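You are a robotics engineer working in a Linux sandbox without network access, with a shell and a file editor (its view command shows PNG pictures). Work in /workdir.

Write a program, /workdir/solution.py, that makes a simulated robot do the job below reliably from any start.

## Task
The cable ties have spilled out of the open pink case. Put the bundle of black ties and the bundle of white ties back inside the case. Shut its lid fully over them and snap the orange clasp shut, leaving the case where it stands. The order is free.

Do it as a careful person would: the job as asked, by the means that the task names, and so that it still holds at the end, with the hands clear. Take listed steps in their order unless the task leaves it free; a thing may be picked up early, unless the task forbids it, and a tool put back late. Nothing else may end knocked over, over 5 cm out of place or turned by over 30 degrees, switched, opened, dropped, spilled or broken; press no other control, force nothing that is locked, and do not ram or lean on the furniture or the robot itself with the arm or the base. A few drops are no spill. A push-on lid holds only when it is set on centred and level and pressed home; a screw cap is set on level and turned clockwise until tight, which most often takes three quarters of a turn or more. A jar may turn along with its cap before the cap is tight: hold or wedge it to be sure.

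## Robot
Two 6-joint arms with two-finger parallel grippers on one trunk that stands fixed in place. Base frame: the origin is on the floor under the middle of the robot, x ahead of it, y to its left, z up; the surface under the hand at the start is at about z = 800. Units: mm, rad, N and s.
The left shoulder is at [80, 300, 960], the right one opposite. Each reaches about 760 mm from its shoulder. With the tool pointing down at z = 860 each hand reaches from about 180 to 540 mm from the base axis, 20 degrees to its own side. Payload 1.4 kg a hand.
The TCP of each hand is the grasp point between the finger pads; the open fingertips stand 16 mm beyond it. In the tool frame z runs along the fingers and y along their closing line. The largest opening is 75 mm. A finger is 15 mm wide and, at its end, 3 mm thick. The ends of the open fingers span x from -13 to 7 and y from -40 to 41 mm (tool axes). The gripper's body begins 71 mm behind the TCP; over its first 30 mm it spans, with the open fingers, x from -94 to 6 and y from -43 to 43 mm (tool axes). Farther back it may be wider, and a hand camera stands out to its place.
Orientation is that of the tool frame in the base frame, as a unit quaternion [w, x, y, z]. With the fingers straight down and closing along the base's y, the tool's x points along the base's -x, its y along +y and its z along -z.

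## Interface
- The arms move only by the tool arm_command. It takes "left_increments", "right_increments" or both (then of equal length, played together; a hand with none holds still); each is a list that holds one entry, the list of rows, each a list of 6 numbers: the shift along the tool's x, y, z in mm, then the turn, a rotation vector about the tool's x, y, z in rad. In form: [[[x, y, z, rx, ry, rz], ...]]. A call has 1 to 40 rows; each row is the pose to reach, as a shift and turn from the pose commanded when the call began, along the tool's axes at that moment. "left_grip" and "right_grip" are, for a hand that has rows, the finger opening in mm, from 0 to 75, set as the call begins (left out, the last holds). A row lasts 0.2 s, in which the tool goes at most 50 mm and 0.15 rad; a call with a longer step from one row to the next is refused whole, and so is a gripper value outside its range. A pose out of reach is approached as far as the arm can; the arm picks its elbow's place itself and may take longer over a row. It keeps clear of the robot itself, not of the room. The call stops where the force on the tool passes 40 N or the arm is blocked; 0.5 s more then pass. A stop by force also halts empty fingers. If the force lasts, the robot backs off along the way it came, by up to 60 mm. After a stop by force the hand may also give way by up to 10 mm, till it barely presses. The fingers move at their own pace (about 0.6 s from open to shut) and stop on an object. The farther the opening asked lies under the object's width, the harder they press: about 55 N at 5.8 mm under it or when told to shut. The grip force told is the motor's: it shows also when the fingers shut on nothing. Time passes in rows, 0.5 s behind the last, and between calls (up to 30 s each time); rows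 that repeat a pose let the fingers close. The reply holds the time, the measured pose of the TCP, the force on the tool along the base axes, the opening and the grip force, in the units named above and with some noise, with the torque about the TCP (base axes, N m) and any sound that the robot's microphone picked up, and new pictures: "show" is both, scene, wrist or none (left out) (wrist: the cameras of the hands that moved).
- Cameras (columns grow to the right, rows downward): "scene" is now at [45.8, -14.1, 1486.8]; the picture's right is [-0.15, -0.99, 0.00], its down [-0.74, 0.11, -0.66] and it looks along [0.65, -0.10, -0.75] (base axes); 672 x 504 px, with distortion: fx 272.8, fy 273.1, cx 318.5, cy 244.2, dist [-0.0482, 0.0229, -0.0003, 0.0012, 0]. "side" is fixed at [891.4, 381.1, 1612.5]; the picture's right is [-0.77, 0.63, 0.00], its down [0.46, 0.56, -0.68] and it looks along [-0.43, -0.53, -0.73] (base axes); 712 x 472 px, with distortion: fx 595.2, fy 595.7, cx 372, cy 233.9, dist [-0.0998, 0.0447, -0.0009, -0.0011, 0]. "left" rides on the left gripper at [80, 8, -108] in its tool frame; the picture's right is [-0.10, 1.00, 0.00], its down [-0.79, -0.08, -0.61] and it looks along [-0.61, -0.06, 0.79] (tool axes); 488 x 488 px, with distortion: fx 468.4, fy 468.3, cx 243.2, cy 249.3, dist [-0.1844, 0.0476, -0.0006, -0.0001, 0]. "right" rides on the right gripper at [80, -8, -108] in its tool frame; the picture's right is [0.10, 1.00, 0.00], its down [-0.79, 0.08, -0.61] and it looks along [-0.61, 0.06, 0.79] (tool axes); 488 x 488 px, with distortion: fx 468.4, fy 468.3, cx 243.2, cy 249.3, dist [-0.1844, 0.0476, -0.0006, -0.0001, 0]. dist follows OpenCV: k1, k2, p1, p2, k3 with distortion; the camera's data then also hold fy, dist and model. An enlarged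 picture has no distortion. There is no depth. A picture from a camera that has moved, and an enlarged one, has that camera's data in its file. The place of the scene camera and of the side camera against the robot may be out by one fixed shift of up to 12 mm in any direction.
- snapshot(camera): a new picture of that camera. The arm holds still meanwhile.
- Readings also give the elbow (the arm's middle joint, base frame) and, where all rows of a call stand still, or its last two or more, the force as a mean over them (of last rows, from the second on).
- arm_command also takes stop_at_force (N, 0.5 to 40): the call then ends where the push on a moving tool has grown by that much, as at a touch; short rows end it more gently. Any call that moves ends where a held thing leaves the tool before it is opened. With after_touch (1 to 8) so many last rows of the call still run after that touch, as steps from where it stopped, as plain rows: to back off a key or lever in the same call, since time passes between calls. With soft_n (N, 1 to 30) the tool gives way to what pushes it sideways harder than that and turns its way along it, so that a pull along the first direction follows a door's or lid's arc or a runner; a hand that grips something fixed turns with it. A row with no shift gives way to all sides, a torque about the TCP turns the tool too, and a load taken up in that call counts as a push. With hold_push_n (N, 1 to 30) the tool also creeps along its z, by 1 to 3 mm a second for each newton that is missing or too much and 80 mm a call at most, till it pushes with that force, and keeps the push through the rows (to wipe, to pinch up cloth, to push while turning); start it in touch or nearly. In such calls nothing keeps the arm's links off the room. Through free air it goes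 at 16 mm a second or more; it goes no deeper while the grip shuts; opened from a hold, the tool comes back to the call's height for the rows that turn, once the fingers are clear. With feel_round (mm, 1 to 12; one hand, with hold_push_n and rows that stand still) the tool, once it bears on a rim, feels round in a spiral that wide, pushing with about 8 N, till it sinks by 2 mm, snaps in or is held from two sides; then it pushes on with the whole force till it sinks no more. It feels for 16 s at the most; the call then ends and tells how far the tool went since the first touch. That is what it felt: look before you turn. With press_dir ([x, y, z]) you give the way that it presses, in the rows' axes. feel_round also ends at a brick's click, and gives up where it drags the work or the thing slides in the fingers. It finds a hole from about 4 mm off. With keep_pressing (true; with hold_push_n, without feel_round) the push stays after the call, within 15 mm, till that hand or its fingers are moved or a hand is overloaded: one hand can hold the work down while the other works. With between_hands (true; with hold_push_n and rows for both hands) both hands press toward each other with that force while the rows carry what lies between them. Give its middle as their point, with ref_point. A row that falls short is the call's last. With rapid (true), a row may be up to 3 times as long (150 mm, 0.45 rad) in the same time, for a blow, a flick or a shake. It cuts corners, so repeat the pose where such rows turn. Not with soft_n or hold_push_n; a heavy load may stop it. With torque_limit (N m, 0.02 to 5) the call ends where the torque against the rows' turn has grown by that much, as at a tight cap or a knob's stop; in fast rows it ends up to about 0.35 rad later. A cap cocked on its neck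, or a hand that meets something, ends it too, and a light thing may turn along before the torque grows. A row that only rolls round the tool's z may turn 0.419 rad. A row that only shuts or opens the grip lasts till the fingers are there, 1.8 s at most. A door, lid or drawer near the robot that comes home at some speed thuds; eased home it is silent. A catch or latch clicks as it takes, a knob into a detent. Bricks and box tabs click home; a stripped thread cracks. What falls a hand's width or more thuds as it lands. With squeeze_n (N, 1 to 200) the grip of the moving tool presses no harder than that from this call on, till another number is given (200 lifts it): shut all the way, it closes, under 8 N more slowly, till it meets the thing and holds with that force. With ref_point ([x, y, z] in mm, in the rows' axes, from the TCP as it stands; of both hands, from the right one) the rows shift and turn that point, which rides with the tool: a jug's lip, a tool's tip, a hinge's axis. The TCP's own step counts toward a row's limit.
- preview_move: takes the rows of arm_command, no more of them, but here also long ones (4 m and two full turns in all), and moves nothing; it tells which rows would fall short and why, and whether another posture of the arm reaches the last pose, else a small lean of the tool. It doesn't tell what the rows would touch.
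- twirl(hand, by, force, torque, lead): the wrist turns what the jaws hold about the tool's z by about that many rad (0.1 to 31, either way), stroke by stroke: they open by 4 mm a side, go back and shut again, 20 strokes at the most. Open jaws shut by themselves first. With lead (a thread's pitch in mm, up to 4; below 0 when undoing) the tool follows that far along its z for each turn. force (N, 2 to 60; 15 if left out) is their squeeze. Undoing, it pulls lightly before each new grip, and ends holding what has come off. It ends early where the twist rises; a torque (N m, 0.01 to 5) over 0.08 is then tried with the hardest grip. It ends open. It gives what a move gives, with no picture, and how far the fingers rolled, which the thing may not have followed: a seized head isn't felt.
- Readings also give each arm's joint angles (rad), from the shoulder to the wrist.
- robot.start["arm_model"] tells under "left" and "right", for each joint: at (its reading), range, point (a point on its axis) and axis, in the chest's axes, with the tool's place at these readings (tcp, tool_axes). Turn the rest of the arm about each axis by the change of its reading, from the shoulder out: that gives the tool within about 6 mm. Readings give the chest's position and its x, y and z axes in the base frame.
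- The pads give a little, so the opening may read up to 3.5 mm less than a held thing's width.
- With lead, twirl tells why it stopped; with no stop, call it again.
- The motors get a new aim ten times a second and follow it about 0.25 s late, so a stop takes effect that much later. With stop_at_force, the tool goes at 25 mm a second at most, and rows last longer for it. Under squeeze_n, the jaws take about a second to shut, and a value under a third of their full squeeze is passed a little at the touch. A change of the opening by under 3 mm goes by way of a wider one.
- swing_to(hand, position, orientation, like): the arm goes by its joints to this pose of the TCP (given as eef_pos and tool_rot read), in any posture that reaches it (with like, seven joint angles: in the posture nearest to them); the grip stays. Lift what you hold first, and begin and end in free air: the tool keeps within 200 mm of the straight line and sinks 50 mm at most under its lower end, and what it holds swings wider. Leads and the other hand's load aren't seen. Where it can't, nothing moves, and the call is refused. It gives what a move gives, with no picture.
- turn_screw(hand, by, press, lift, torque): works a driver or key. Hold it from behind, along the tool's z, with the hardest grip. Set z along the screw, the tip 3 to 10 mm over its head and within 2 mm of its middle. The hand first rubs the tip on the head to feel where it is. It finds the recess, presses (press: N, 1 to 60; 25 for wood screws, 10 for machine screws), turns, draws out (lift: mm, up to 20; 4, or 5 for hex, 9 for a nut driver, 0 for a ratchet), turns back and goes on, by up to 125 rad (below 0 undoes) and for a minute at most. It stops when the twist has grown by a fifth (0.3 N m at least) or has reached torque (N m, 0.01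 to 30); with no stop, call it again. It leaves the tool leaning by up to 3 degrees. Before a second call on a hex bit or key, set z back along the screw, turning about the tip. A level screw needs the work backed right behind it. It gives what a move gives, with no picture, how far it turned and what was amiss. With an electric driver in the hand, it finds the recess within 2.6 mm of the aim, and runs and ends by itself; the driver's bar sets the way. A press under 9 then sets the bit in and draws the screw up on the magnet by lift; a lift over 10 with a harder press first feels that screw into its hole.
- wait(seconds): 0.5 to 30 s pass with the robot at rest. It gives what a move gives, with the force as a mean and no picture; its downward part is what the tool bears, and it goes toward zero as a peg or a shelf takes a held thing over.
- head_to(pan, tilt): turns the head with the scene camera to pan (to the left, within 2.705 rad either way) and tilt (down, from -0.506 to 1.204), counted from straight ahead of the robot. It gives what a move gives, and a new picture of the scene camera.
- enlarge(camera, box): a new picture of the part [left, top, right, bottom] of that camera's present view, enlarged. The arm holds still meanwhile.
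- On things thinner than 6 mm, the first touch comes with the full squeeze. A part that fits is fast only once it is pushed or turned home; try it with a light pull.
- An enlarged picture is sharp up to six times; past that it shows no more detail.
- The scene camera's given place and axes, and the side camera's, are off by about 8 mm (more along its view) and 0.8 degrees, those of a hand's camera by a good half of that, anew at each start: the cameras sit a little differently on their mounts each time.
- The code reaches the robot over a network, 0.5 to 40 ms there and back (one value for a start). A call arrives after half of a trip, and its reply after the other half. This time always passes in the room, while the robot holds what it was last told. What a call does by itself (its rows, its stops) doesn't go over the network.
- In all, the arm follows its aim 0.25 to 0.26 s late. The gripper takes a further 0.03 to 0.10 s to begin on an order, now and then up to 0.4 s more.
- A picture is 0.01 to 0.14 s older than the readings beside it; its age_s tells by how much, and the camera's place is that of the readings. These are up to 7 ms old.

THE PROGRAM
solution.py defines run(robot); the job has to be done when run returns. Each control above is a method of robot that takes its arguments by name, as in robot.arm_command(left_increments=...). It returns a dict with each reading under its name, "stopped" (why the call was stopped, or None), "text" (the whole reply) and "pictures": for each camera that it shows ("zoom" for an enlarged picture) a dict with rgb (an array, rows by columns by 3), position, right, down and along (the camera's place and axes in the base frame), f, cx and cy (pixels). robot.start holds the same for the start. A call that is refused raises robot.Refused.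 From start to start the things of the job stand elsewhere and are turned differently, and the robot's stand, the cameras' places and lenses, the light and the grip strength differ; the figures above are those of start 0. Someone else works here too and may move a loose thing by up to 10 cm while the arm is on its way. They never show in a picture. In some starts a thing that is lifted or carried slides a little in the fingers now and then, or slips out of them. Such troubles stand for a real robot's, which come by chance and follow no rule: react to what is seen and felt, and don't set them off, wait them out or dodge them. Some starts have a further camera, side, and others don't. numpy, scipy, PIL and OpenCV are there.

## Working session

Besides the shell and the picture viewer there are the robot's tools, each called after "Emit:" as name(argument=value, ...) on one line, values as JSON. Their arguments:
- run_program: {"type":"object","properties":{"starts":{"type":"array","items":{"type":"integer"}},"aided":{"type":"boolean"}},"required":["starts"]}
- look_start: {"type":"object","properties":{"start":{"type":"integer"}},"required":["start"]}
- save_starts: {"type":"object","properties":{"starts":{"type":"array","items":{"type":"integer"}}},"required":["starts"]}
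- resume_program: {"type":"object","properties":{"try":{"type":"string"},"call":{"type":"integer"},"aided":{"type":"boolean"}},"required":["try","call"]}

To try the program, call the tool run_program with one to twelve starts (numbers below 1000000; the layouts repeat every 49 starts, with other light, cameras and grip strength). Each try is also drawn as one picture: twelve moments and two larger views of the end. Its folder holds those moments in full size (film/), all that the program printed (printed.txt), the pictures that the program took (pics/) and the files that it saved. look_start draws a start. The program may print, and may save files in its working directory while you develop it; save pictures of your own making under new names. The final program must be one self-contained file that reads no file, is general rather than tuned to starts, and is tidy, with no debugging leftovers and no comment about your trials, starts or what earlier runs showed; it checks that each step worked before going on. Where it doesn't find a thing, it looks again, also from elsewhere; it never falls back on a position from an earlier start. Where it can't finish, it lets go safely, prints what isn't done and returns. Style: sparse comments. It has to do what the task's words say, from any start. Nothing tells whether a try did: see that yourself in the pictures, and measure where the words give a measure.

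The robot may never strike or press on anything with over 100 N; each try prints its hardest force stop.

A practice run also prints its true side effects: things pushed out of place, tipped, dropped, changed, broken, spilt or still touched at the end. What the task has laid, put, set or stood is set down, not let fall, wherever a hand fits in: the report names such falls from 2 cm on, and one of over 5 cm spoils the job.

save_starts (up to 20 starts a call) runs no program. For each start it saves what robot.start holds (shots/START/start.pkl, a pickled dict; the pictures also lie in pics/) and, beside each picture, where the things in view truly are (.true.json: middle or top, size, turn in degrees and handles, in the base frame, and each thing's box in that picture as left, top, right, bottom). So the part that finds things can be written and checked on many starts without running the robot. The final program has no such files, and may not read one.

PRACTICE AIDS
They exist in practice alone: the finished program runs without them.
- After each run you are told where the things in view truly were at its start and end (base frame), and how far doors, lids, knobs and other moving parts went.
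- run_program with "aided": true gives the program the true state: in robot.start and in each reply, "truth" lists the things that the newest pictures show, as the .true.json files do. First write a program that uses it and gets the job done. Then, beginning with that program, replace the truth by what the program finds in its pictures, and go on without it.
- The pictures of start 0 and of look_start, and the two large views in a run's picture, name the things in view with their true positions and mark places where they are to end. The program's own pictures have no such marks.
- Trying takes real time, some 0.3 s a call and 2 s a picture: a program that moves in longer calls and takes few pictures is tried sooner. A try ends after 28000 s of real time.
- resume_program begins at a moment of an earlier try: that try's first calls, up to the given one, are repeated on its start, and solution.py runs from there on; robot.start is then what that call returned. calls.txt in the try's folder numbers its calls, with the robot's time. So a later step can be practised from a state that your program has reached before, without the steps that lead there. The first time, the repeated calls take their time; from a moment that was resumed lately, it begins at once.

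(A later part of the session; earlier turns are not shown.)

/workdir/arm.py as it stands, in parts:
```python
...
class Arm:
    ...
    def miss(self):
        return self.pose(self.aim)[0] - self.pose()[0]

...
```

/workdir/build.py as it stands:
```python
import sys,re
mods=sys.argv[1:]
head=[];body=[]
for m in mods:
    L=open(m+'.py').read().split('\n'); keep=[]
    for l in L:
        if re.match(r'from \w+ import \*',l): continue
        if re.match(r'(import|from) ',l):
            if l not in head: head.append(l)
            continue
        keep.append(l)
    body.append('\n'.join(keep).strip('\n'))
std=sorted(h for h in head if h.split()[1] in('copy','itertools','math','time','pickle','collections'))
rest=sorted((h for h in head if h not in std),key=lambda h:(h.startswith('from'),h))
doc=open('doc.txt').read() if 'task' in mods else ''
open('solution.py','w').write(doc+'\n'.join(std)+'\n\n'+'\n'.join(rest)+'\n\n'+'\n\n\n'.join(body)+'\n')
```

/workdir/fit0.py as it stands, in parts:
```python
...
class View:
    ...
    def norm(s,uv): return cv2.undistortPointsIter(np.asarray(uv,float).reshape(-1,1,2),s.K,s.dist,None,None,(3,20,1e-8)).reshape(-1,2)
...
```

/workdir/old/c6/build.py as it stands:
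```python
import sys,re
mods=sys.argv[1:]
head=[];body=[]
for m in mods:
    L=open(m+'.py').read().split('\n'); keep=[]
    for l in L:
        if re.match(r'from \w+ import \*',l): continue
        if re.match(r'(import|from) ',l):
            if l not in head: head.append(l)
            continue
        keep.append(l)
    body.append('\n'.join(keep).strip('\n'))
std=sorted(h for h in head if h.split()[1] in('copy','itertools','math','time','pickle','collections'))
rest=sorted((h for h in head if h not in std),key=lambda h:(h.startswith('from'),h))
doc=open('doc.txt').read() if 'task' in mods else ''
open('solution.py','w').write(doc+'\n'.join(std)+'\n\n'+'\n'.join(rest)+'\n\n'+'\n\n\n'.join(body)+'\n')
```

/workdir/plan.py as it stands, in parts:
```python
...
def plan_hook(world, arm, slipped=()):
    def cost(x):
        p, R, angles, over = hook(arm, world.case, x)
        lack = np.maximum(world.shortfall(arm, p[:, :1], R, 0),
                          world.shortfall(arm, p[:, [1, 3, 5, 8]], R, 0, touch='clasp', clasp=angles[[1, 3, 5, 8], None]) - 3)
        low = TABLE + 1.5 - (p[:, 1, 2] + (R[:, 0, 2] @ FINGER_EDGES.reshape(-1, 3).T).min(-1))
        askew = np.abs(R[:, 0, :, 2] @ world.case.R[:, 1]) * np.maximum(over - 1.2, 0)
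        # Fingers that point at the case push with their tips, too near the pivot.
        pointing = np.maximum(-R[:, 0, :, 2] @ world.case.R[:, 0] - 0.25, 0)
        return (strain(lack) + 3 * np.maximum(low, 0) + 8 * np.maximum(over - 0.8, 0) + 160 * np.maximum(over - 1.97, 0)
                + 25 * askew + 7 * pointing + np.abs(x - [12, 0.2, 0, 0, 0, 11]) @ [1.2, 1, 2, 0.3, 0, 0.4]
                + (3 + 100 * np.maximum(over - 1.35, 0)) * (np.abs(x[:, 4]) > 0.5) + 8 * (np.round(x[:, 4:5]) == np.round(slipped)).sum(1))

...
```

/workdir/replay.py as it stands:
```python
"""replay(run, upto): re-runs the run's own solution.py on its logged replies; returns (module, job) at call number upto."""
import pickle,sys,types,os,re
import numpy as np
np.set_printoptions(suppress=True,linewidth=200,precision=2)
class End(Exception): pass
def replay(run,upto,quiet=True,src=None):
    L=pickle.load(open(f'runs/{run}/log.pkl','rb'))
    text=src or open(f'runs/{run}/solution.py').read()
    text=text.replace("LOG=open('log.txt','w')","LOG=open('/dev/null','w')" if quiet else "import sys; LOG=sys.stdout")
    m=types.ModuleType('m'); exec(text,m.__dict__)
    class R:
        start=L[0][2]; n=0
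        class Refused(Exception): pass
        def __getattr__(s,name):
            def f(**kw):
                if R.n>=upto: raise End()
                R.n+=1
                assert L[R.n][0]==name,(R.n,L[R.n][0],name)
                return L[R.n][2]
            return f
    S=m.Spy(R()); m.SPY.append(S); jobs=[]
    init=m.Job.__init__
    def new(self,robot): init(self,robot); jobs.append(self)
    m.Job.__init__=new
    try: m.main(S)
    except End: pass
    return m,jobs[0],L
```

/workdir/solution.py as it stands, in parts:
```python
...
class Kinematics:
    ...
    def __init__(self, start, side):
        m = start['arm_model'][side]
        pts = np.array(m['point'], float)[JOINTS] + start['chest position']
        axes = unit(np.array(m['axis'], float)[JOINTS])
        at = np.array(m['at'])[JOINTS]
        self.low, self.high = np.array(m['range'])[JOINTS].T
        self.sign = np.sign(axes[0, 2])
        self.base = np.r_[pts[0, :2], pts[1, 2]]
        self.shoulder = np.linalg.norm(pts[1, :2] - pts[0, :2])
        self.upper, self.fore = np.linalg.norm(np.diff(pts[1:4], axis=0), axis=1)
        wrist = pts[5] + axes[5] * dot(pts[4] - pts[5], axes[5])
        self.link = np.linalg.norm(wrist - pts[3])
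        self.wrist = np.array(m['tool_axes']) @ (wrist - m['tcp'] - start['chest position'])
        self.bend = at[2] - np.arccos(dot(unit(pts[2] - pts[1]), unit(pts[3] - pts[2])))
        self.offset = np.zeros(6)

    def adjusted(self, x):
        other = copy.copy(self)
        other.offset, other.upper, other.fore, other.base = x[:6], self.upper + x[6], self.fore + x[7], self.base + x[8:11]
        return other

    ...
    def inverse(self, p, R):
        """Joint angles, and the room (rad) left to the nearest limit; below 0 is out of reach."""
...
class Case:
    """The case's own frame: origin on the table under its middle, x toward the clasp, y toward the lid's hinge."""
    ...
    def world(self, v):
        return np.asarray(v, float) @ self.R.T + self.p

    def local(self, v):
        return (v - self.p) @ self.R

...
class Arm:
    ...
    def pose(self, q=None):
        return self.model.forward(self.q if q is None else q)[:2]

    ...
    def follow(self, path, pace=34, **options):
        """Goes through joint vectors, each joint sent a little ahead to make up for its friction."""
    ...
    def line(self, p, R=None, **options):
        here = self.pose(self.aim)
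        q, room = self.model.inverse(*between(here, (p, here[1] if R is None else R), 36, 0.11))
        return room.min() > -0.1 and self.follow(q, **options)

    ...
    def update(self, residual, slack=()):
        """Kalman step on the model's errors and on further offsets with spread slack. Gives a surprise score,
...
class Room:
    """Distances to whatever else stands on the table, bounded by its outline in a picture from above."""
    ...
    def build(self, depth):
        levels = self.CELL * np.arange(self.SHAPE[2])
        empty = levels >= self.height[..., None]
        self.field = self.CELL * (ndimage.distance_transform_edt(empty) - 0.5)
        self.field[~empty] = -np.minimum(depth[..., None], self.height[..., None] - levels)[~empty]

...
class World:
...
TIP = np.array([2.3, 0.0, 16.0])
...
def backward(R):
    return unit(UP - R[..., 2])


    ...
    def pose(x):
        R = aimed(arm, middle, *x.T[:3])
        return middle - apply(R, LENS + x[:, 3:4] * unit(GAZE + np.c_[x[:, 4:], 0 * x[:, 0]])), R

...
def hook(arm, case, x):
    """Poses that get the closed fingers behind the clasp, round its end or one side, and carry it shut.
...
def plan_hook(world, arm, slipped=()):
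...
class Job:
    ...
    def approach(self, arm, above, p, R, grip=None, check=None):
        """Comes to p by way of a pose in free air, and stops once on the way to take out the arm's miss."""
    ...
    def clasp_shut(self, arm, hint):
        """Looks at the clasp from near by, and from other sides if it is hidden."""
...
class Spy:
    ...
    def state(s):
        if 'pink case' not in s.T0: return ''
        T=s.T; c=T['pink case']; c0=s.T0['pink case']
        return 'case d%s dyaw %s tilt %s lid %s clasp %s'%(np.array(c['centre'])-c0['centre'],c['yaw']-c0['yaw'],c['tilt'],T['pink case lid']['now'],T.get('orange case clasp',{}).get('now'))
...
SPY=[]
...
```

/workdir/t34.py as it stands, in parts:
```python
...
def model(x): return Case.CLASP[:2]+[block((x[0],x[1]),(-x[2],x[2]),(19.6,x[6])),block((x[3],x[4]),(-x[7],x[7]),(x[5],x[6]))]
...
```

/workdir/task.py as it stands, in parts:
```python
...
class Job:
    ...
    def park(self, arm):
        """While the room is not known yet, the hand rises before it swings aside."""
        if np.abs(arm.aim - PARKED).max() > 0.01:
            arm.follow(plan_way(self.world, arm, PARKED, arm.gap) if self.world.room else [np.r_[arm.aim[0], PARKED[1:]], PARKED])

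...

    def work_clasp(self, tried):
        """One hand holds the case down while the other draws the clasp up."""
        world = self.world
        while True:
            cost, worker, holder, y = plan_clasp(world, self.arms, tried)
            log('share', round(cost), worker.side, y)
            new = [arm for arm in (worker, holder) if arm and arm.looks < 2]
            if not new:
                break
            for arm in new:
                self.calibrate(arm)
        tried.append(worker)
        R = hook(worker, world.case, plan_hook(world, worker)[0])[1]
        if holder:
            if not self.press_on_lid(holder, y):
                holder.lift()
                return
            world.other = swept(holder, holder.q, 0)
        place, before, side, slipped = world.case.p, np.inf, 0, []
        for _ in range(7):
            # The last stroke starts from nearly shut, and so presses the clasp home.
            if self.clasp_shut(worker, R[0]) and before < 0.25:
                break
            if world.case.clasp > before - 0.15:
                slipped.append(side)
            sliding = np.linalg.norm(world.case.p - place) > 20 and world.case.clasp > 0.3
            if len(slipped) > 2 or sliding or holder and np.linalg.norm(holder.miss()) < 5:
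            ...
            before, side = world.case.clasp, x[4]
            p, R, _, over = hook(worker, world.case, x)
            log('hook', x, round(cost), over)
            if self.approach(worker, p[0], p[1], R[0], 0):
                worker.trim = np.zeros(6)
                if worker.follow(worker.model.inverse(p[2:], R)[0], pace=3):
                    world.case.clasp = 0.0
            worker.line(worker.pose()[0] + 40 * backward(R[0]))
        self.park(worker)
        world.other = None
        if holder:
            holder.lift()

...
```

```bash
cd /workdir && cat > state.py <<'EOF'
"""state.py RUN n: replays and stores the job's state at call n."""
from replay import *
run,n=sys.argv[1],int(sys.argv[2])
m,job,L=replay(run,n)
w=job.world
S=dict(arms=[{k:getattr(a,k) for k in ('errors','cov','looks','aim','sent','lead','trim')} for a in job.arms],case=(w.case.p,w.case.yaw,w.case.lid,w.case.clasp),field=np.clip(w.room.field,-100,120).round().astype(np.int8),other=w.other,sight=job.sight,model={k:L[0][2][k] for k in ('arm_model','chest position')})
pickle.dump(S,open(f'v/state_{run}_{n}.pkl','wb'))
EOF
cat > mkres.py <<'EOF'
"""mkres.py RUN n exp.py [assignments]: builds a solution.py that goes on from the stored state."""
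import sys,zlib,base64,subprocess
subprocess.run('python3 build.py kin vision arm world plan task spy2'.split())
blob=base64.b64encode(zlib.compress(open(f'v/state_{sys.argv[1]}_{sys.argv[2]}.pkl','rb').read())).decode()
open('solution.py','a').write(f'''
import zlib,base64
S=pickle.loads(zlib.decompress(base64.b64decode("{blob}")))
def log(*a): print(*a)
def restore(robot):
    spy=Spy(robot); SPY.append(spy); spy.start=dict(robot.wait(seconds=0.5),**S['model'])
    job=Job(spy); job.sight=S['sight']; w=job.world
    for a,d in zip(job.arms,S['arms']): a.__dict__.update(d); a.model=a.nominal.adjusted(a.errors)
    w.case=Case(*S['case']); w.room=Room.__new__(Room); w.room.field=S['field'].astype(np.float32); w.other=S['other']
    return job
'''+'\n'.join(sys.argv[4:])+'\n'+open(sys.argv[3]).read())
EOF
cat > exp14.py <<'EOF'
def run(robot):
    job=restore(robot); world=job.world; worker=job.arms[0]
    for k in range(2):
        x,cost=plan_hook(world,worker); p,R,_,over=hook(worker,world.case,x)
        p[2:-1]-=np.outer(EXTRA,world.case.R[:,0])
        log('hook',x,round(cost),over)
        if job.approach(worker,p[0],p[1],R[0],0):
            worker.trim=np.zeros(6); q=worker.model.inverse(p[2:],R)[0]
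            if STEP:
                for a in q:
                    worker.follow([a],pace=3); b=worker.pose(); c=worker.pose(worker.aim)
                    log(' aim',world.case.local(c[0]+c[1]@TIP),'is',world.case.local(b[0]+b[1]@TIP),SPY[0].T['orange case clasp']['now'],SPY[0].T['pink case']['centre'],worker.reply['right_contact_force'])
            else: worker.follow(q,pace=3)
            world.case.clasp=0.0
        worker.line(worker.pose()[0]+40*backward(R[0]))
        job.clasp_shut(worker,R[0]); log(SPY[0].T['pink case'])
        if world.case.clasp<0.25: break
EOF
export OMP_NUM_THREADS=1; (python3 state.py 043_start46 101 & python3 state.py 043_start15 170; wait); python3 mkres.py 043_start46 101 exp14.py "EXTRA=[8,10,10,10,8,5,2]" "STEP=1"; ls -la solution.py
```

```text
-rw-r--r-- 1 agent agent 229997 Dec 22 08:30 solution.py
```

Emit:
resume_program(try="043_start46", call=101, aided=true)

```text
start 46: the program ran to its end; ended at 318 s after 16 calls; force stops 0; side effects: tie case lid is still touched; picture: runs/044_start46/film.png
truly, at the start (base frame, mm): black cable tie bundle middle [372.0, 24.0, 806.0], turned 43.0 degrees; pink case middle [547.0, -126.0, 818.0], turned -89.0 degrees; white cable tie bundle middle [530.0, 24.0, 806.0], turned 22.0 degrees; pink case lid middle [630.0, -126.0, 889.0], turned to 110.0 degrees (shut 0.0, open 110.0); orange case clasp middle [548.0, -238.0, 815.0], turned to 70.0 degrees (shut 0.0, open 70.0); wound stator middle [420.0, -329.0, 824.0], turned 178.0 degrees; wound stator middle [464.0, -330.0, 861.0], turned -92.0 degrees; green pen middle [342.0, 258.0, 804.0], turned -110.0 degrees; wound stator middle [508.0, -329.0, 898.0], turned 179.0 degrees; wound stator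 middle [419.0, -421.0, 861.0], turned -88.0 degrees; wound stator middle [508.0, -330.0, 824.0], turned -89.0 degrees; wound stator middle [375.0, -422.0, 824.0], turned 179.0 degrees; wound stator middle [463.0, -422.0, 898.0], turned -180.0 degrees; wound stator middle [463.0, -422.0, 824.0], turned 179.0 degrees; wound stator middle [552.0, -329.0, 861.0], turned 179.0 degrees; wound stator middle [507.0, -423.0, 861.0], turned 178.0 degrees
truly, at the end (base frame, mm): black cable tie bundle middle [529.0, -130.0, 810.0], turned -89.0 degrees; pink case middle [548.0, -127.0, 818.0], turned -90.0 degrees; white cable tie bundle middle [568.0, -131.0, 810.0], turned 85.0 degrees; pink case lid middle [547.0, -128.0, 841.0], turned to -0.0 degrees (shut 0.0, open 110.0); orange case clasp middle [548.0, -231.0, 829.0], turned to 2.7 degrees (shut 0.0, open 70.0); wound stator middle [508.0, -329.0, 898.0], turned 179.0 degrees; wound stator middle [552.0, -331.0, 935.0], turned 180.0 degrees; wound stator middle [464.0, -330.0, 861.0], turned -92.0 degrees; wound stator middle [552.0, -329.0, 861.0], turned 179.0 degrees; wound stator middle [508.0, -330.0, 824.0], turned -89.0 degrees; wound stator middle [596.0, -329.0, 898.0], turned -88.0 degrees; wound stator middle [420.0, -329.0, 824.0], turned 178.0 degrees; wound stator middle [596.0, -329.0, 824.0], turned -90.0 degrees; wound stator middle [640.0, -330.0, 935.0], turned -179.0 degrees; wound stator middle [640.0, -329.0, 861.0], turned -179.0 degrees; wound stator middle [507.0, -421.0, 935.0], turned 179.0 degrees
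truly, parts that move: pink case lid turns from 0 (shut) to 110 (open) degrees: 110 at the start, -0 to 110 on the way, -0 at the end; orange case clasp turns from 0 (shut) to 70 (open) degrees: 70 at the start, 2.7 to 70 on the way, 2.7 at the end; black-grip vice lever turns from 0 (shut) to 100 (open) degrees: 0 at the start, 0 to 0 on the way, 0 at the end
hook [12.    0.21 -0.46 -0.05  0.47  8.13] 16 1.9124217369085028
 aim [131.15  -4.56   7.26] is [138.88  -5.18  10.92] 64.4 [547.0, -127.0, 818.0] [-9.8, -5.9, 0.1]
 aim [126.68  -4.56  13.64] is [135.29  -5.31  16.84] 50.8 [548.0, -127.0, 818.0] [-14.2, -7.0, -0.8]
 aim [123.92  -4.56  20.26] is [134.65  -5.05  21.03] 45.4 [548.0, -127.0, 818.0] [-0.5, -2.5, -1.5]
 aim [119.81  -4.56  26.29] is [129.07  -4.43  28.59] 30.5 [548.0, -127.0, 818.0] [-5.4, -4.1, 0.1]
 aim [116.52  -4.56  31.46] is [127.73  -4.44  31.06] 24.3 [548.0, -127.0, 818.0] [-3.2, -3.2, -0.1]
 aim [113.24  -4.56  35.55] is [120.97  -3.98  36.97] 9.9 [548.0, -127.0, 818.0] [-7.3, -3.3, -0.5]
 aim [109.23  -4.56  38.36] is [117.91  -3.75  38.6 ] 3.7 [548.0, -127.0, 818.0] [-11.2, -4.8, -0.9]
 aim [125.47  -4.56  41.75] is [125.11  -5.91  37.87] 2.7 [548.0, -127.0, 818.0] [11.1, 4.0, -0.3]
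look case 440 1.0 [1.3 0.1 0. ] [0.4 4.7] gaze -0.82
clasp 0.53 4.6909155531482165 case d[1. 0. 0.] dyaw 0.0 tilt 0 lid -0.0 clasp 2.7
{'name': 'pink case', 'centre': [548.0, -127.0, 818.0], 'size': [190.0, 110.0, 36.0], 'yaw': -90.0, 'tilt': 0, 'foot_top_z': [800.0, 836.0]}
```

```bash
cd /workdir && python3 - <<'EOF'
s=open('task.py').read()
old=s[s.index("        place, before, side, slipped ="):s.index("        self.park(worker)\n        world.other = None")]
new='''        self.draw_clasp(worker, holder)
'''
s=s.replace(old,new)
s=s.replace("        R = hook(worker, world.case, plan_hook(world, worker)[0])[1]\n        if holder:","        if holder:")
s=s.replace('''    def work_clasp(self, tried):''','''    def draw_clasp(self, worker, holder):
        """Strokes the clasp up until it is seen shut, pressing harder after a stroke that slipped off."""
        world = self.world
        R = hook(worker, world.case, plan_hook(world, worker)[0])[1]
        place, before, side, slipped = world.case.p, np.inf, 0, []
        for _ in range(7):
            # The last stroke starts from nearly shut, and so presses the clasp home.
            if self.clasp_shut(worker, R[0]) and before < 0.25:
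                break
            if world.case.clasp > 0.5 * before:
                slipped.append(side)
            sliding = np.linalg.norm(world.case.p - place) > 20 and world.case.clasp > 0.3
            if len(slipped) > 3 or sliding or holder and np.linalg.norm(holder.miss()) < 5:
                break
            x, cost = plan_hook(world, worker, slipped)
            before, side = world.case.clasp, x[4]
            p, R, _, over = hook(worker, world.case, x)
            p[2:-1] -= min(7 * len(slipped), 11) * world.case.R[:, 0]
            log('hook', x, round(cost), over)
            if self.approach(worker, p[0], p[1], R[0], 0):
                worker.trim = np.zeros(6)
                if worker.follow(worker.model.inverse(p[2:], R)[0], pace=3):
                    world.case.clasp = 0.0
            worker.line(worker.pose()[0] + 40 * backward(R[0]))

    def work_clasp(self, tried):''')
open('task.py','w').write(s)
s=open('plan.py').read()
s=s.replace("+ 8 * (np.round(x[:, 4:5]) == np.round(slipped)).sum(1))","+ 3 * (np.round(x[:, 4:5]) == np.round(slipped)).sum(1) ** 2)")
open('plan.py','w').write(s)
EOF
cat > exp15.py <<'EOF'
def run(robot):
    job=restore(robot); job.draw_clasp(job.arms[W],job.arms[1-W])
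EOF
python3 mkres.py 043_start46 101 exp15.py W=0
```

```text
(no output)
```

Emit:
resume_program(try="043_start46", call=101, aided=true)

```text
start 46: the program ran to its end; ended at 423 s after 51 calls; force stops 0; side effects: tie case lid is still touched; picture: runs/045_start46/film.png
truly, at the start (base frame, mm): black cable tie bundle middle [372.0, 24.0, 806.0], turned 43.0 degrees; pink case middle [547.0, -126.0, 818.0], turned -89.0 degrees; white cable tie bundle middle [530.0, 24.0, 806.0], turned 22.0 degrees; pink case lid middle [630.0, -126.0, 889.0], turned to 110.0 degrees (shut 0.0, open 110.0); orange case clasp middle [548.0, -238.0, 815.0], turned to 70.0 degrees (shut 0.0, open 70.0); wound stator middle [420.0, -329.0, 824.0], turned 178.0 degrees; wound stator middle [464.0, -330.0, 861.0], turned -92.0 degrees; green pen middle [342.0, 258.0, 804.0], turned -110.0 degrees; wound stator middle [508.0, -329.0, 898.0], turned 179.0 degrees; wound stator middle [419.0, -421.0, 861.0], turned -88.0 degrees; wound stator middle [508.0, -330.0, 824.0], turned -89.0 degrees; wound stator middle [375.0, -422.0, 824.0], turned 179.0 degrees; wound stator middle [463.0, -422.0, 898.0], turned -180.0 degrees; wound stator middle [463.0, -422.0, 824.0], turned 179.0 degrees; wound stator middle [552.0, -329.0, 861.0], turned 179.0 degrees; wound stator middle [507.0, -423.0, 861.0], turned 178.0 degrees
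truly, at the end (base frame, mm): pink case middle [554.0, -110.0, 818.0], turned -89.0 degrees; pink case lid middle [554.0, -111.0, 841.0], turned to -0.0 degrees (shut 0.0, open 110.0); orange case clasp middle [557.0, -214.0, 829.0], turned to 0.0 degrees (shut 0.0, open 70.0); wound stator middle [508.0, -331.0, 898.0], turned 179.0 degrees; wound stator middle [552.0, -332.0, 935.0], turned 180.0 degrees; wound stator middle [464.0, -330.0, 861.0], turned -92.0 degrees; wound stator middle [552.0, -334.0, 861.0], turned -179.0 degrees; wound stator middle [596.0, -330.0, 898.0], turned -87.0 degrees; wound stator middle [508.0, -330.0, 824.0], turned -89.0 degrees; wound stator middle [420.0, -329.0, 824.0], turned 178.0 degrees; wound stator middle [640.0, -330.0, 935.0], turned -179.0 degrees; wound stator middle [596.0, -329.0, 824.0], turned -90.0 degrees; wound stator middle [507.0, -421.0, 935.0], turned 179.0 degrees; wound stator middle [640.0, -329.0, 861.0], turned -179.0 degrees; wound stator middle [463.0, -422.0, 898.0], turned -180.0 degrees; wound stator middle [551.0, -421.0, 972.0], turned 179.0 degrees
truly, parts that move: pink case lid turns from 0 (shut) to 110 (open) degrees: 110 at the start, -0 to 110 on the way, -0 at the end; orange case clasp turns from 0 (shut) to 70 (open) degrees: 70 at the start, 0 to 70 on the way, 0 at the end
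look case 408 0.98 [0.8 2.1 0. ] [-2.1 72.6] gaze -0.82
clasp 1.36 72.5950155850238 case d[1. 0. 0.] dyaw 0.0 tilt 0 lid -0.0 clasp 70.0
hook [12.    0.22 -0.45 -0.06  0.22 10.43] 16 1.9093783577088987
look case 424 0.97 [ 3.4 19.5  0. ] [0.5 0.6] gaze -0.71
clasp 0.5 0.5774357316246459 case d[ 6. 19.  0.] dyaw 0.0 tilt 0 lid -0.0 clasp 0.0
hook [11.99  0.22 -0.26 -0.39 -0.02 10.49] 2 0.7188706750056475
look case 380 0.96 [ 1.3 -1.4  0. ] [0.7 7. ] gaze -0.81
clasp 0.5 7.038133469218843 case d[ 6. 18.  0.] dyaw 0.0 tilt 0 lid -0.0 clasp 5.3
hook [12.    0.25 -0.29 -0.31  0.22 10.63] 5 0.7990160810269177
look case 540 0.99 [-0.7 -0.8  0. ] [1.8 3.3] gaze -0.76
clasp 0.57 3.3003812944526802 case d[ 6. 18.  0.] dyaw 0.0 tilt 0 lid -0.0 clasp 2.3
hook [12.    0.22 -0.3  -0.34 -0.13 10.05] 6 0.7608336150937083
look case 384 0.98 [ 0.5 -1.2  0. ] [ 1.9 12.1] gaze -0.82
clasp 0.61 12.132776932965424 case d[ 6. 17.  0.] dyaw 0.0 tilt 0 lid -0.0 clasp 10.2
hook [12.    1.02 -0.25  0.11  0.59 10.25] 9 0.9477903947767772
look case 348 0.95 [1.1 0.1 0. ] [0.5 2.1] gaze -0.82
clasp 0.65 2.0842461339582528 case d[ 7. 17.  0.] dyaw 1.0 tilt 0 lid -0.0 clasp 0.0
```

```bash
cd /workdir && cat task.py
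```

```text
import copy
import numpy as np
from plan import *
from arm import *

COLOURS = ('black', 'white')
PARKED = np.array([-0.6, -0.3, 1.7, 1.3, np.pi / 2, 0])
CUBE = block((-1, 1), (-1, 1), (-1, 1))


class Stuck(Exception):
    pass


def bundle_solid(b):
    return b.p + block((-75, 75), (-16, 16), (-6, 6)) @ b.R.T


class Job:
    def __init__(self, robot):
        self.robot = robot
        self.arms = [Arm(robot, 'right'), Arm(robot, 'left')]
        self.arms[0].mate, self.arms[1].mate = self.arms[::-1]
        self.world, self.sight = World(None, None), None
        self.refuted, self.picked = [np.zeros(3)], []

    def travel(self, arm, p, R, grip=None):
        for other in self.arms:
            if other is not arm and self.world.other is None:
                self.park(other)
        q, room = arm.model.inverse(p, R)
        arm.trim = np.zeros(6)
        return room > -0.1 and arm.follow(plan_way(self.world, arm, q, max(arm.gap, grip or 0)), grip=grip)

    def approach(self, arm, above, p, R, grip=None, check=None):
        """Comes to p by way of a pose in free air, and stops once on the way to take out the arm's miss."""
        if not self.travel(arm, above, R, grip) or check and not check(arm):
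            return False
        for spot, pace, tries in ((p + 12 * unit(above - p), 12, 3), (p, 4, 1)):
            if not arm.line(spot, R, pace=pace) or not arm.settle(tries):
                return False
        return True

    def park(self, arm):
        """While the room is not known yet, the hand rises before it swings aside."""
        if np.abs(arm.aim - PARKED).max() > 0.01:
            arm.follow(plan_way(self.world, arm, PARKED, arm.gap) if self.world.room else [np.r_[arm.aim[0], PARKED[1:]], PARKED])

    def cheapest(self, plan, *args):
        """The arm whose plan costs least; one that has not been used yet has to be clearly better."""
        best = None
        for arm in sorted(self.arms, key=lambda a: -a.looks):
            if best is None or best[2] > 9:
                x, cost = plan(self.world, arm, *args)
                if best is None or cost + 4 < best[2]:
                    best = arm, x, cost
        log(plan.__name__, best[0].side, best[1] if plan is not plan_look else '', round(best[2], 1))
        return best

    def choose(self, plan, *args):
        """Like cheapest, but planned with an arm that has been calibrated."""
        while (best := self.cheapest(plan, *args))[0].looks < 2:
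            self.calibrate(best[0])
        return best

    def survey(self):
        """With both arms out of the way, finds the case, the bundles and the obstacles in the head camera."""
        for arm in self.arms:
            self.park(arm)
        for pan in (-0.05, 0.3, -0.4):
            wide = View(self.robot.head_to(pan=pan, tilt=0.95)['pictures']['scene'])
            corners = wide.pixels(block((230, 860), (-340, 330), (TABLE,)) @ turn(2, pan + 0.05).T)
            box = np.r_[np.maximum(corners.min(0), 0), np.minimum(corners.max(0), wide.size - 1)].astype(int)
            raw = View(self.robot.enlarge(camera='scene', box=box.tolist())['pictures']['zoom'])
            known = self.sight is not None and pan == -0.05
            fit = self.find_case(raw.moved(*self.sight) if known else raw, (0, 0) if known else (0.012, 9))
            if fit:
                break
        else:
            raise Stuck('the case was not found')
        sight = fit.view.R @ raw.R.T, fit.view.p - raw.p
        self.sight = self.sight or sight
        world, view, wide = self.world, fit.view, wide.moved(*sight)
        world.case = fit.case

        def allowed(spots):
            unchecked = np.linalg.norm(spots[..., None, :] - self.refuted, axis=-1).min(-1) > 40
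            return (spots[..., 0] > 230) & unchecked & ~fit.case.covers(spots)

        for colour in COLOURS:
            b = find_bundle(view, fit.case, colour, np.array([540.0, 0.0]), 330, allowed)
            log('survey', colour, b.p, round(b.score, 2))
            world.bundles.pop(colour, None)
            if b.score > (0.65 if colour in world.packed else 0.55):
                world.note(colour, b)
        wide.hide(world.case.pink() + world.case.orange() + [bundle_solid(b) for b in world.bundles.values()], 7)
        world.room = Room(wide)

    def find_case(self, view, camera):
        last = self.world.case
        if last:
            fit = Fit(view, last, camera, (20, 0.1, 0.15, 0.3), (15, 5, 1.2))
            if fit.good and fit.share > 0.75:
                return fit
        lids = [Case.LID_OPEN] + ([0.0, 0.9] if last else [])
        fits = [Fit(view, guess, camera, (30, 0.3, 0.2, 0.3), (15, 5, 1.2)) for guess in guess_cases(view, lids)[:3]]
        return max((f for f in fits if f.good), key=lambda f: f.length * f.share, default=None)

    def picture(self, arm):
        """The hand camera's view as read, and as the arm's model places it with the hand's own parts left out."""
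        arm.rest()
        raw = View(self.robot.snapshot(camera=arm.side)['pictures'][arm.side])
        if arm.looks < 2:
            arm.learn_mount(raw)
        view = arm.placed(raw, arm.errors)
        balls, radii = arm_balls(arm, arm.q, arm.gap, arm.held)
        solids = np.split((balls[:FINGERS, None] + CUBE * radii[:FINGERS, None, None] * 0.6).reshape(-1, 3), 2)
        if arm.held is not None:
            solids.append((balls[-len(arm.held):, None] + 8 * CUBE).reshape(-1, 3))
        view.hide(solids, 5)
        raw.hidden = view.hidden
        return raw, view

    def look_at_case(self, arm, points, hint=None, distance=270, slack=8):
        """Finds the case anew with the hand's camera, which also calibrates that arm. Gives the fit, or None."""
        pose, _ = plan_look(self.world, arm, self.world.case.world(points), hint, distance, 0 if arm.looks else 25)
        if not self.travel(arm, *pose, grip=OPEN if arm.held is None else None):
            return None
        raw, view = self.picture(arm)
        fit = max((Fit(v, self.world.case, (0.06, 15), (0, 0, 0.1, 0.3)) for v in (view, view.aligned(self.world.case.pink()))),
                  key=lambda f: f.length * f.share)
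        case = arm.learn_case(raw, fit, slack) if fit.good else None
        log('look case', fit.length, round(fit.share, 2), case and (case.p - self.world.case.p).round(1), np.degrees([fit.case.lid, fit.case.clasp]).round(1), 'gaze', view.R[2, 2].round(2))
        if case is None:
            return None
        self.world.case, fit.view = case, arm.placed(raw, arm.errors)
        return fit

    def case_in_place(self, arm):
        view = self.picture(arm)[1]
        inside = view.covered(self.world.case.pink())
        wrong = (view.blue & inside | view.pink & ~inside)[~view.hidden].sum()
        log('in place', (wrong / (view.blue | view.pink)[~view.hidden].sum()).round(3))
        return wrong < 0.15 * (view.blue | view.pink)[~view.hidden].sum()

    def calibrate(self, arm):
        for roll in (0, 0.9, -0.9, 0.4):
            if arm.looks < 2:
                hint = aimed(arm, self.world.case.p, 0.4, 0, roll)
                if not self.look_at_case(arm, block((-70, 70), (-30, 30), (45,)), hint, 310, 1.5):
                    self.survey()
        if arm.looks < 2:
            raise Stuck('the hand camera does not find the case')

    def look_for(self, arm, colour, points, hint=None, distance=250):
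        """A weak match may be partly hidden, and gets a second look aimed right at it."""
        for _ in range(2):
            pose, _ = plan_look(self.world, arm, points, hint, distance)
            if not self.travel(arm, *pose, grip=OPEN):
                break
            b = find_bundle(self.picture(arm)[1], self.world.case, colour, points.mean(0), 120)
            log('look for', colour, (b.p - points.mean(0)).round(1), round(b.score, 2))
            if b.score > 0.55:
                return b
            if b.score < 0.3:
                break
            points, hint, distance = b.points(), None, 250
        return None

    def confirm(self, arm, colour, hint):
        """Looks at the bundle from near by; True if it lies about where it was thought to."""
        old = self.world.bundles[colour]
        new = self.look_for(arm, colour, old.points(), hint)
        if new is None:
            self.refuted.append(self.world.bundles.pop(colour).p)
            return False
        if new.R[:, 0] @ old.R[:, 0] < 0:
            new = Bundle(new.p, new.yaw + np.pi, -new.pitch)
        self.world.note(colour, new)
        return colour in self.world.bundles and np.linalg.norm(new.p - old.p) < 25 and apart(new.R, old.R) < 0.2

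    def look_inside(self):
        """Notes which bundles lie in the case, or partly in it."""
        world, points, seen = self.world, block((-65, 0, 65), (-35, 35), (12,)), []
        for _ in range(2):
            arm = self.choose(plan_look, world.case.world(points), None, 290)[0]
            fit = self.look_at_case(arm, points, None, 290)
            if fit:
                for colour in COLOURS:
                    b = find_bundle(fit.view, world.case, colour, world.case.p, 100, world.case.covers)
                    log('inside', colour, world.case.local(b.p).round(1), round(np.degrees(wrap(2 * (b.yaw - world.case.yaw))) / 2), round(b.score, 2), SPY[0].bundle(colour))
                    if b.score > 0.42:
                        world.note(colour, b)
                        seen.append(world.case.local(b.p))
                # One bundle may hide the other.
                world.packed = {c: b for c, b in world.packed.items() if any(np.linalg.norm(b.p - p) < 35 for p in seen)}
                return
            self.survey()

    def seek(self, colour):
        world = self.world
        self.survey()
        if not world.knows(colour):
            self.look_inside()
        around = world.case.world([(0, 150, 6), (0, -130, 6), (190, 0, 6), (-170, 0, 6)])
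        for spot in [*self.picked[-1:], *around, *self.refuted[1:], *block((620, 400), (0, 200, -150), (TABLE + 6,))]:
            if world.knows(colour):
                return
            points = spot + block((-40, 40), (-40, 40), (0,))
            arm, _, cost = self.cheapest(plan_look, points, None, 320)
            if cost < 60:
                self.calibrate(arm)
                found = self.look_for(arm, colour, points, None, 320)
                if found:
                    world.note(colour, found)
        if not world.knows(colour):
            raise Stuck(f'the {colour} bundle was not found')

    def pick(self, arm, colour, x):
        """Grips the bundle and lifts it. Gives its middle and axes in the tool."""
        p, R, middle, axes = grasp(self.world.bundles.pop(colour), x)
        self.picked.append(p + R @ middle)
        above = p + 60 * backward(R)
        if self.approach(arm, above, p, R, PICK_GAP):
            # Leaning fingers rise off the table as they close, so the hand sinks with them.
            arm.line(p - (1.5 + 16 * abs(x[2])) * UP, R, pace=3, grip=DROP_GAP)
            arm.grip(0)
            log('gripped', arm.gap, (arm.pose()[0] - p).round(1))
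            if 7 < arm.gap < 34:
                arm.held, arm.source = middle + BUNDLE_POINTS @ axes.T, (above, p, R)
            else:
                arm.grip(DROP_GAP)
        if not arm.line(above, R, pace=20):
            arm.lift()
        return middle, axes

    def release(self, arm):
        p, R = arm.pose(arm.aim)
        arm.held = None
        arm.grip(max(DROP_GAP, arm.gap + 12))
        arm.follow(arm.model.inverse(np.array([p - 14 * R[:, 2], p - 14 * R[:, 2] + 50 * UP]), R)[0], pace=15)

    def put_back(self, arm):
        if arm.holds():
            self.approach(arm, *arm.source)
            self.release(arm)

    def move(self, arm, colour, x):
        x = plan_move(self.world, arm, colour, x)[0]
        self.pick(arm, colour, x)
        p, R = grasp(moved_to(x), x)[:2]
        arm.source = p + 60 * backward(R), p, R
        self.put_back(arm)

    def draw(self, arm, colour, x):
        p, R = drag(arm, self.world.bundles[colour], plan_drag(self.world, arm, colour, x)[0])[:2]
        if self.travel(arm, p[0], R, grip=0) and arm.line(p[1], R, pace=10):
            arm.settle()
            arm.follow(arm.model.inverse(p[2:], R)[0], pace=8)
        arm.line(arm.pose()[0] + 50 * backward(R))

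    def bring_nearer(self, colour, now):
        """Sets or drags the bundle to a place from which it is clearly easier to carry. False if there is none."""
        arm, x, cost = self.choose(plan_move, colour)
        R, goal, action = grasp(self.world.bundles[colour], x)[1], moved_to(x), self.move
        if cost > 12 and (pull := self.choose(plan_drag, colour))[2] < cost:
            arm, x, cost = pull
            _, R, middles, yaws, _ = drag(arm, self.world.bundles[colour], x)
            goal, action = Bundle(middles[-1], yaws[-1]), self.draw
        after = copy.copy(self.world)
        after.bundles = {**after.bundles, colour: goal}
        later = min(plan_carry(after, a, colour)[1] for a in self.arms)
        log('after', action.__name__, goal.p, later)
        if cost > 60 or later > 0.7 * now - 4:
            return False
        if self.confirm(arm, colour, R):
            action(arm, colour, x)
            self.survey()
        return True

    def carry(self, arm, colour, x):
        world = self.world
        middle, axes = self.pick(arm, colour, x)
        for _ in range(3):
            if arm.holds() and not self.look_at_case(arm, block((-70, 70), (-30, 30), (45,)), lay(world.case, middle, axes, x[6:])[1]):
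                self.survey()
            if arm.holds():
                y, cost = search(LAYS, lambda y: lay_cost(world, arm, colour, middle, axes, y), 600, 10, x[6:])
                log('lay', y, cost, SPY[0].in_hand(arm, colour, middle, axes))
                p, R = lay(world.case, middle, axes, y)
                if cost < 40 and self.approach(arm, p + 55 * UP, p, R, check=self.case_in_place) and arm.holds():
                    log('release', arm.gap, (arm.pose()[0] - p).round(1), SPY[0].in_hand(arm, colour, middle, axes))
                    self.release(arm)
                    return self.look_inside()
                arm.lift()
        self.put_back(arm)

    def stow(self, colour):
        world = self.world
        for _ in range(10):
            if not world.knows(colour):
                self.seek(colour)
            if colour in world.packed:
                return
            arm, x, cost = self.choose(plan_carry, colour)
            if cost > 21 and self.bring_nearer(colour, cost):
                continue
            if cost > 55:
                raise Stuck(f'the {colour} bundle is out of reach')
            if self.confirm(arm, colour, grasp(world.bundles[colour], x)[1]):
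                x, exact = plan_carry(world, arm, colour, x)
                log('exact', x, round(exact, 1))
                if exact < max(cost, 19) + 3:
                    self.carry(arm, colour, x)
        raise Stuck(f'the {colour} bundle is not in the case')

    def stow_all(self):
        for _ in range(3):
            for colour in COLOURS:
                self.stow(colour)
            self.survey()
            if len(self.world.packed) == len(COLOURS):
                return
        raise Stuck('the bundles do not stay in the case')

    def shut_lid(self):
        world = self.world
        for _ in range(4):
            arm, x, _ = self.choose(plan_lid)
            p, R, _ = lid_sweep(arm, world.case, x)
            if self.travel(arm, p[0], R[0], grip=0):
                q = arm.model.inverse(p, R)[0]
                if arm.follow(q[1:2], pace=15) and arm.follow(q[2:-1], pace=7) and arm.follow(q[-1:], pace=3):
                    arm.line(p[-1] - 4 * UP, pace=2)
                    world.case.lid = 0.0
                arm.lift()
            self.survey()
            log('lid', np.degrees(world.case.lid), SPY[0].state())
            if world.case.lid < 0.04:
                return
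        raise Stuck('the lid is not shut')

    def press_on_lid(self, arm, y):
        p, R = hold(arm, self.world.case, y)
        return (self.approach(arm, p[0], p[1] + 3 * UP, R, 0)
                and any(arm.press(depth) and np.linalg.norm(arm.miss()) > 15 for depth in (23, 8)))

    def slide(self, goal):
        world = self.world
        for _ in range(3):
            shift = goal - world.case.p
            log('slide', shift.round(1), SPY[0].state())
            if abs(shift @ world.case.R[:, 0]) < 9:
                break
            arm, x, cost = self.choose(plan_shove, shift)
            if cost > 45:
                break
            p, R, gained, _ = shove(arm, world.case, shift, x)
            if self.approach(arm, p[0], p[1], R, 0) and arm.follow(arm.model.inverse(p[2:], R)[0], pace=5):
                world.case = world.case.changed([*gained[:2], 0, 0, 0])
            arm.line(arm.pose()[0] + 40 * backward(R))
            self.survey()

    def clasp_shut(self, arm, hint):
        """Looks at the clasp from near by, and from other sides if it is hidden."""
        case = self.world.case
        points = np.r_[block((50,), (-35, 35), (50,)), block((104,), (-14, 14), (52,)), [case.local(case.on_clasp(CLASP_END))]]
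        for roll, distance in ((0, 220), (0.8, 280), (-0.8, 280)):
            fit = self.look_at_case(arm, points, turn(2, roll) @ hint, distance)
            log('clasp', fit and np.degrees(fit.cov[10, 10] ** 0.5).round(2), np.degrees(self.world.case.clasp), SPY[0].state())
            if fit and fit.cov[10, 10] < 0.1 ** 2:
                return fit.case.clasp < 0.04
        return False

    def draw_clasp(self, worker, holder):
        """Strokes the clasp up until it is seen shut, pressing harder after a stroke that slipped off."""
        world = self.world
        R = hook(worker, world.case, plan_hook(world, worker)[0])[1]
        place, before, side, slipped = world.case.p, np.inf, 0, []
        for _ in range(7):
            # The last stroke starts from nearly shut, and so presses the clasp home.
            if self.clasp_shut(worker, R[0]) and before < 0.25:
                break
            if world.case.clasp > 0.5 * before:
                slipped.append(side)
            sliding = np.linalg.norm(world.case.p - place) > 20 and world.case.clasp > 0.3
            if len(slipped) > 3 or sliding or holder and np.linalg.norm(holder.miss()) < 5:
                break
            x, cost = plan_hook(world, worker, slipped)
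            before, side = world.case.clasp, x[4]
            p, R, _, over = hook(worker, world.case, x)
            p[2:-1] -= min(7 * len(slipped), 11) * world.case.R[:, 0]
            log('hook', x, round(cost), over)
            if self.approach(worker, p[0], p[1], R[0], 0):
                worker.trim = np.zeros(6)
                if worker.follow(worker.model.inverse(p[2:], R)[0], pace=3):
                    world.case.clasp = 0.0
            worker.line(worker.pose()[0] + 40 * backward(R[0]))

    def work_clasp(self, tried):
        """One hand holds the case down while the other draws the clasp up."""
        world = self.world
        while True:
            cost, worker, holder, y = plan_clasp(world, self.arms, tried)
            log('share', round(cost), worker.side, y)
            new = [arm for arm in (worker, holder) if arm and arm.looks < 2]
            if not new:
                break
            for arm in new:
                self.calibrate(arm)
        tried.append(worker)
        if holder:
            if not self.press_on_lid(holder, y):
                holder.lift()
                return
            world.other = swept(holder, holder.q, 0)
        self.draw_clasp(worker, holder)
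        self.park(worker)
        world.other = None
        if holder:
            holder.lift()

    def shut_clasp(self):
        """Where no arm reaches round the clasp, the case is drawn nearer for it and put back afterwards."""
        world, tried, leeway = self.world, [], 20
        home = world.case.p
        for _ in range(4):
            shift = plan_shift(world, self.arms, tried)
            if shift.any():
                tried, leeway = [], 0
                self.slide(world.case.p + shift)
            self.work_clasp(tried)
            self.survey()
            log('clasp in survey', np.degrees(world.case.clasp), SPY[0].state())
            if world.case.clasp < 0.06:
                break
        if np.linalg.norm(world.case.p - home) > leeway:
            self.slide(home)
        if world.case.clasp > 0.06 or world.case.lid > 0.04:
            raise Stuck('the clasp is not shut over the lid')

    def let_go(self):
        for arm in self.arms:
            self.put_back(arm)
            if np.abs(arm.aim - PARKED).max() > 0.01:
                arm.lift()


def main(robot):
    job = Job(robot)
    steps = {'finding the things': job.survey, 'putting the bundles in': job.stow_all,
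             'shutting the lid': job.shut_lid, 'shutting the clasp': job.shut_clasp}
    try:
        for name in list(steps):
            steps[name]()
            del steps[name]
    except (Stuck, robot.Refused) as reason:
        print(f'Stopped: {reason}. Not done: {", ".join(steps)}.')
        job.let_go()
```

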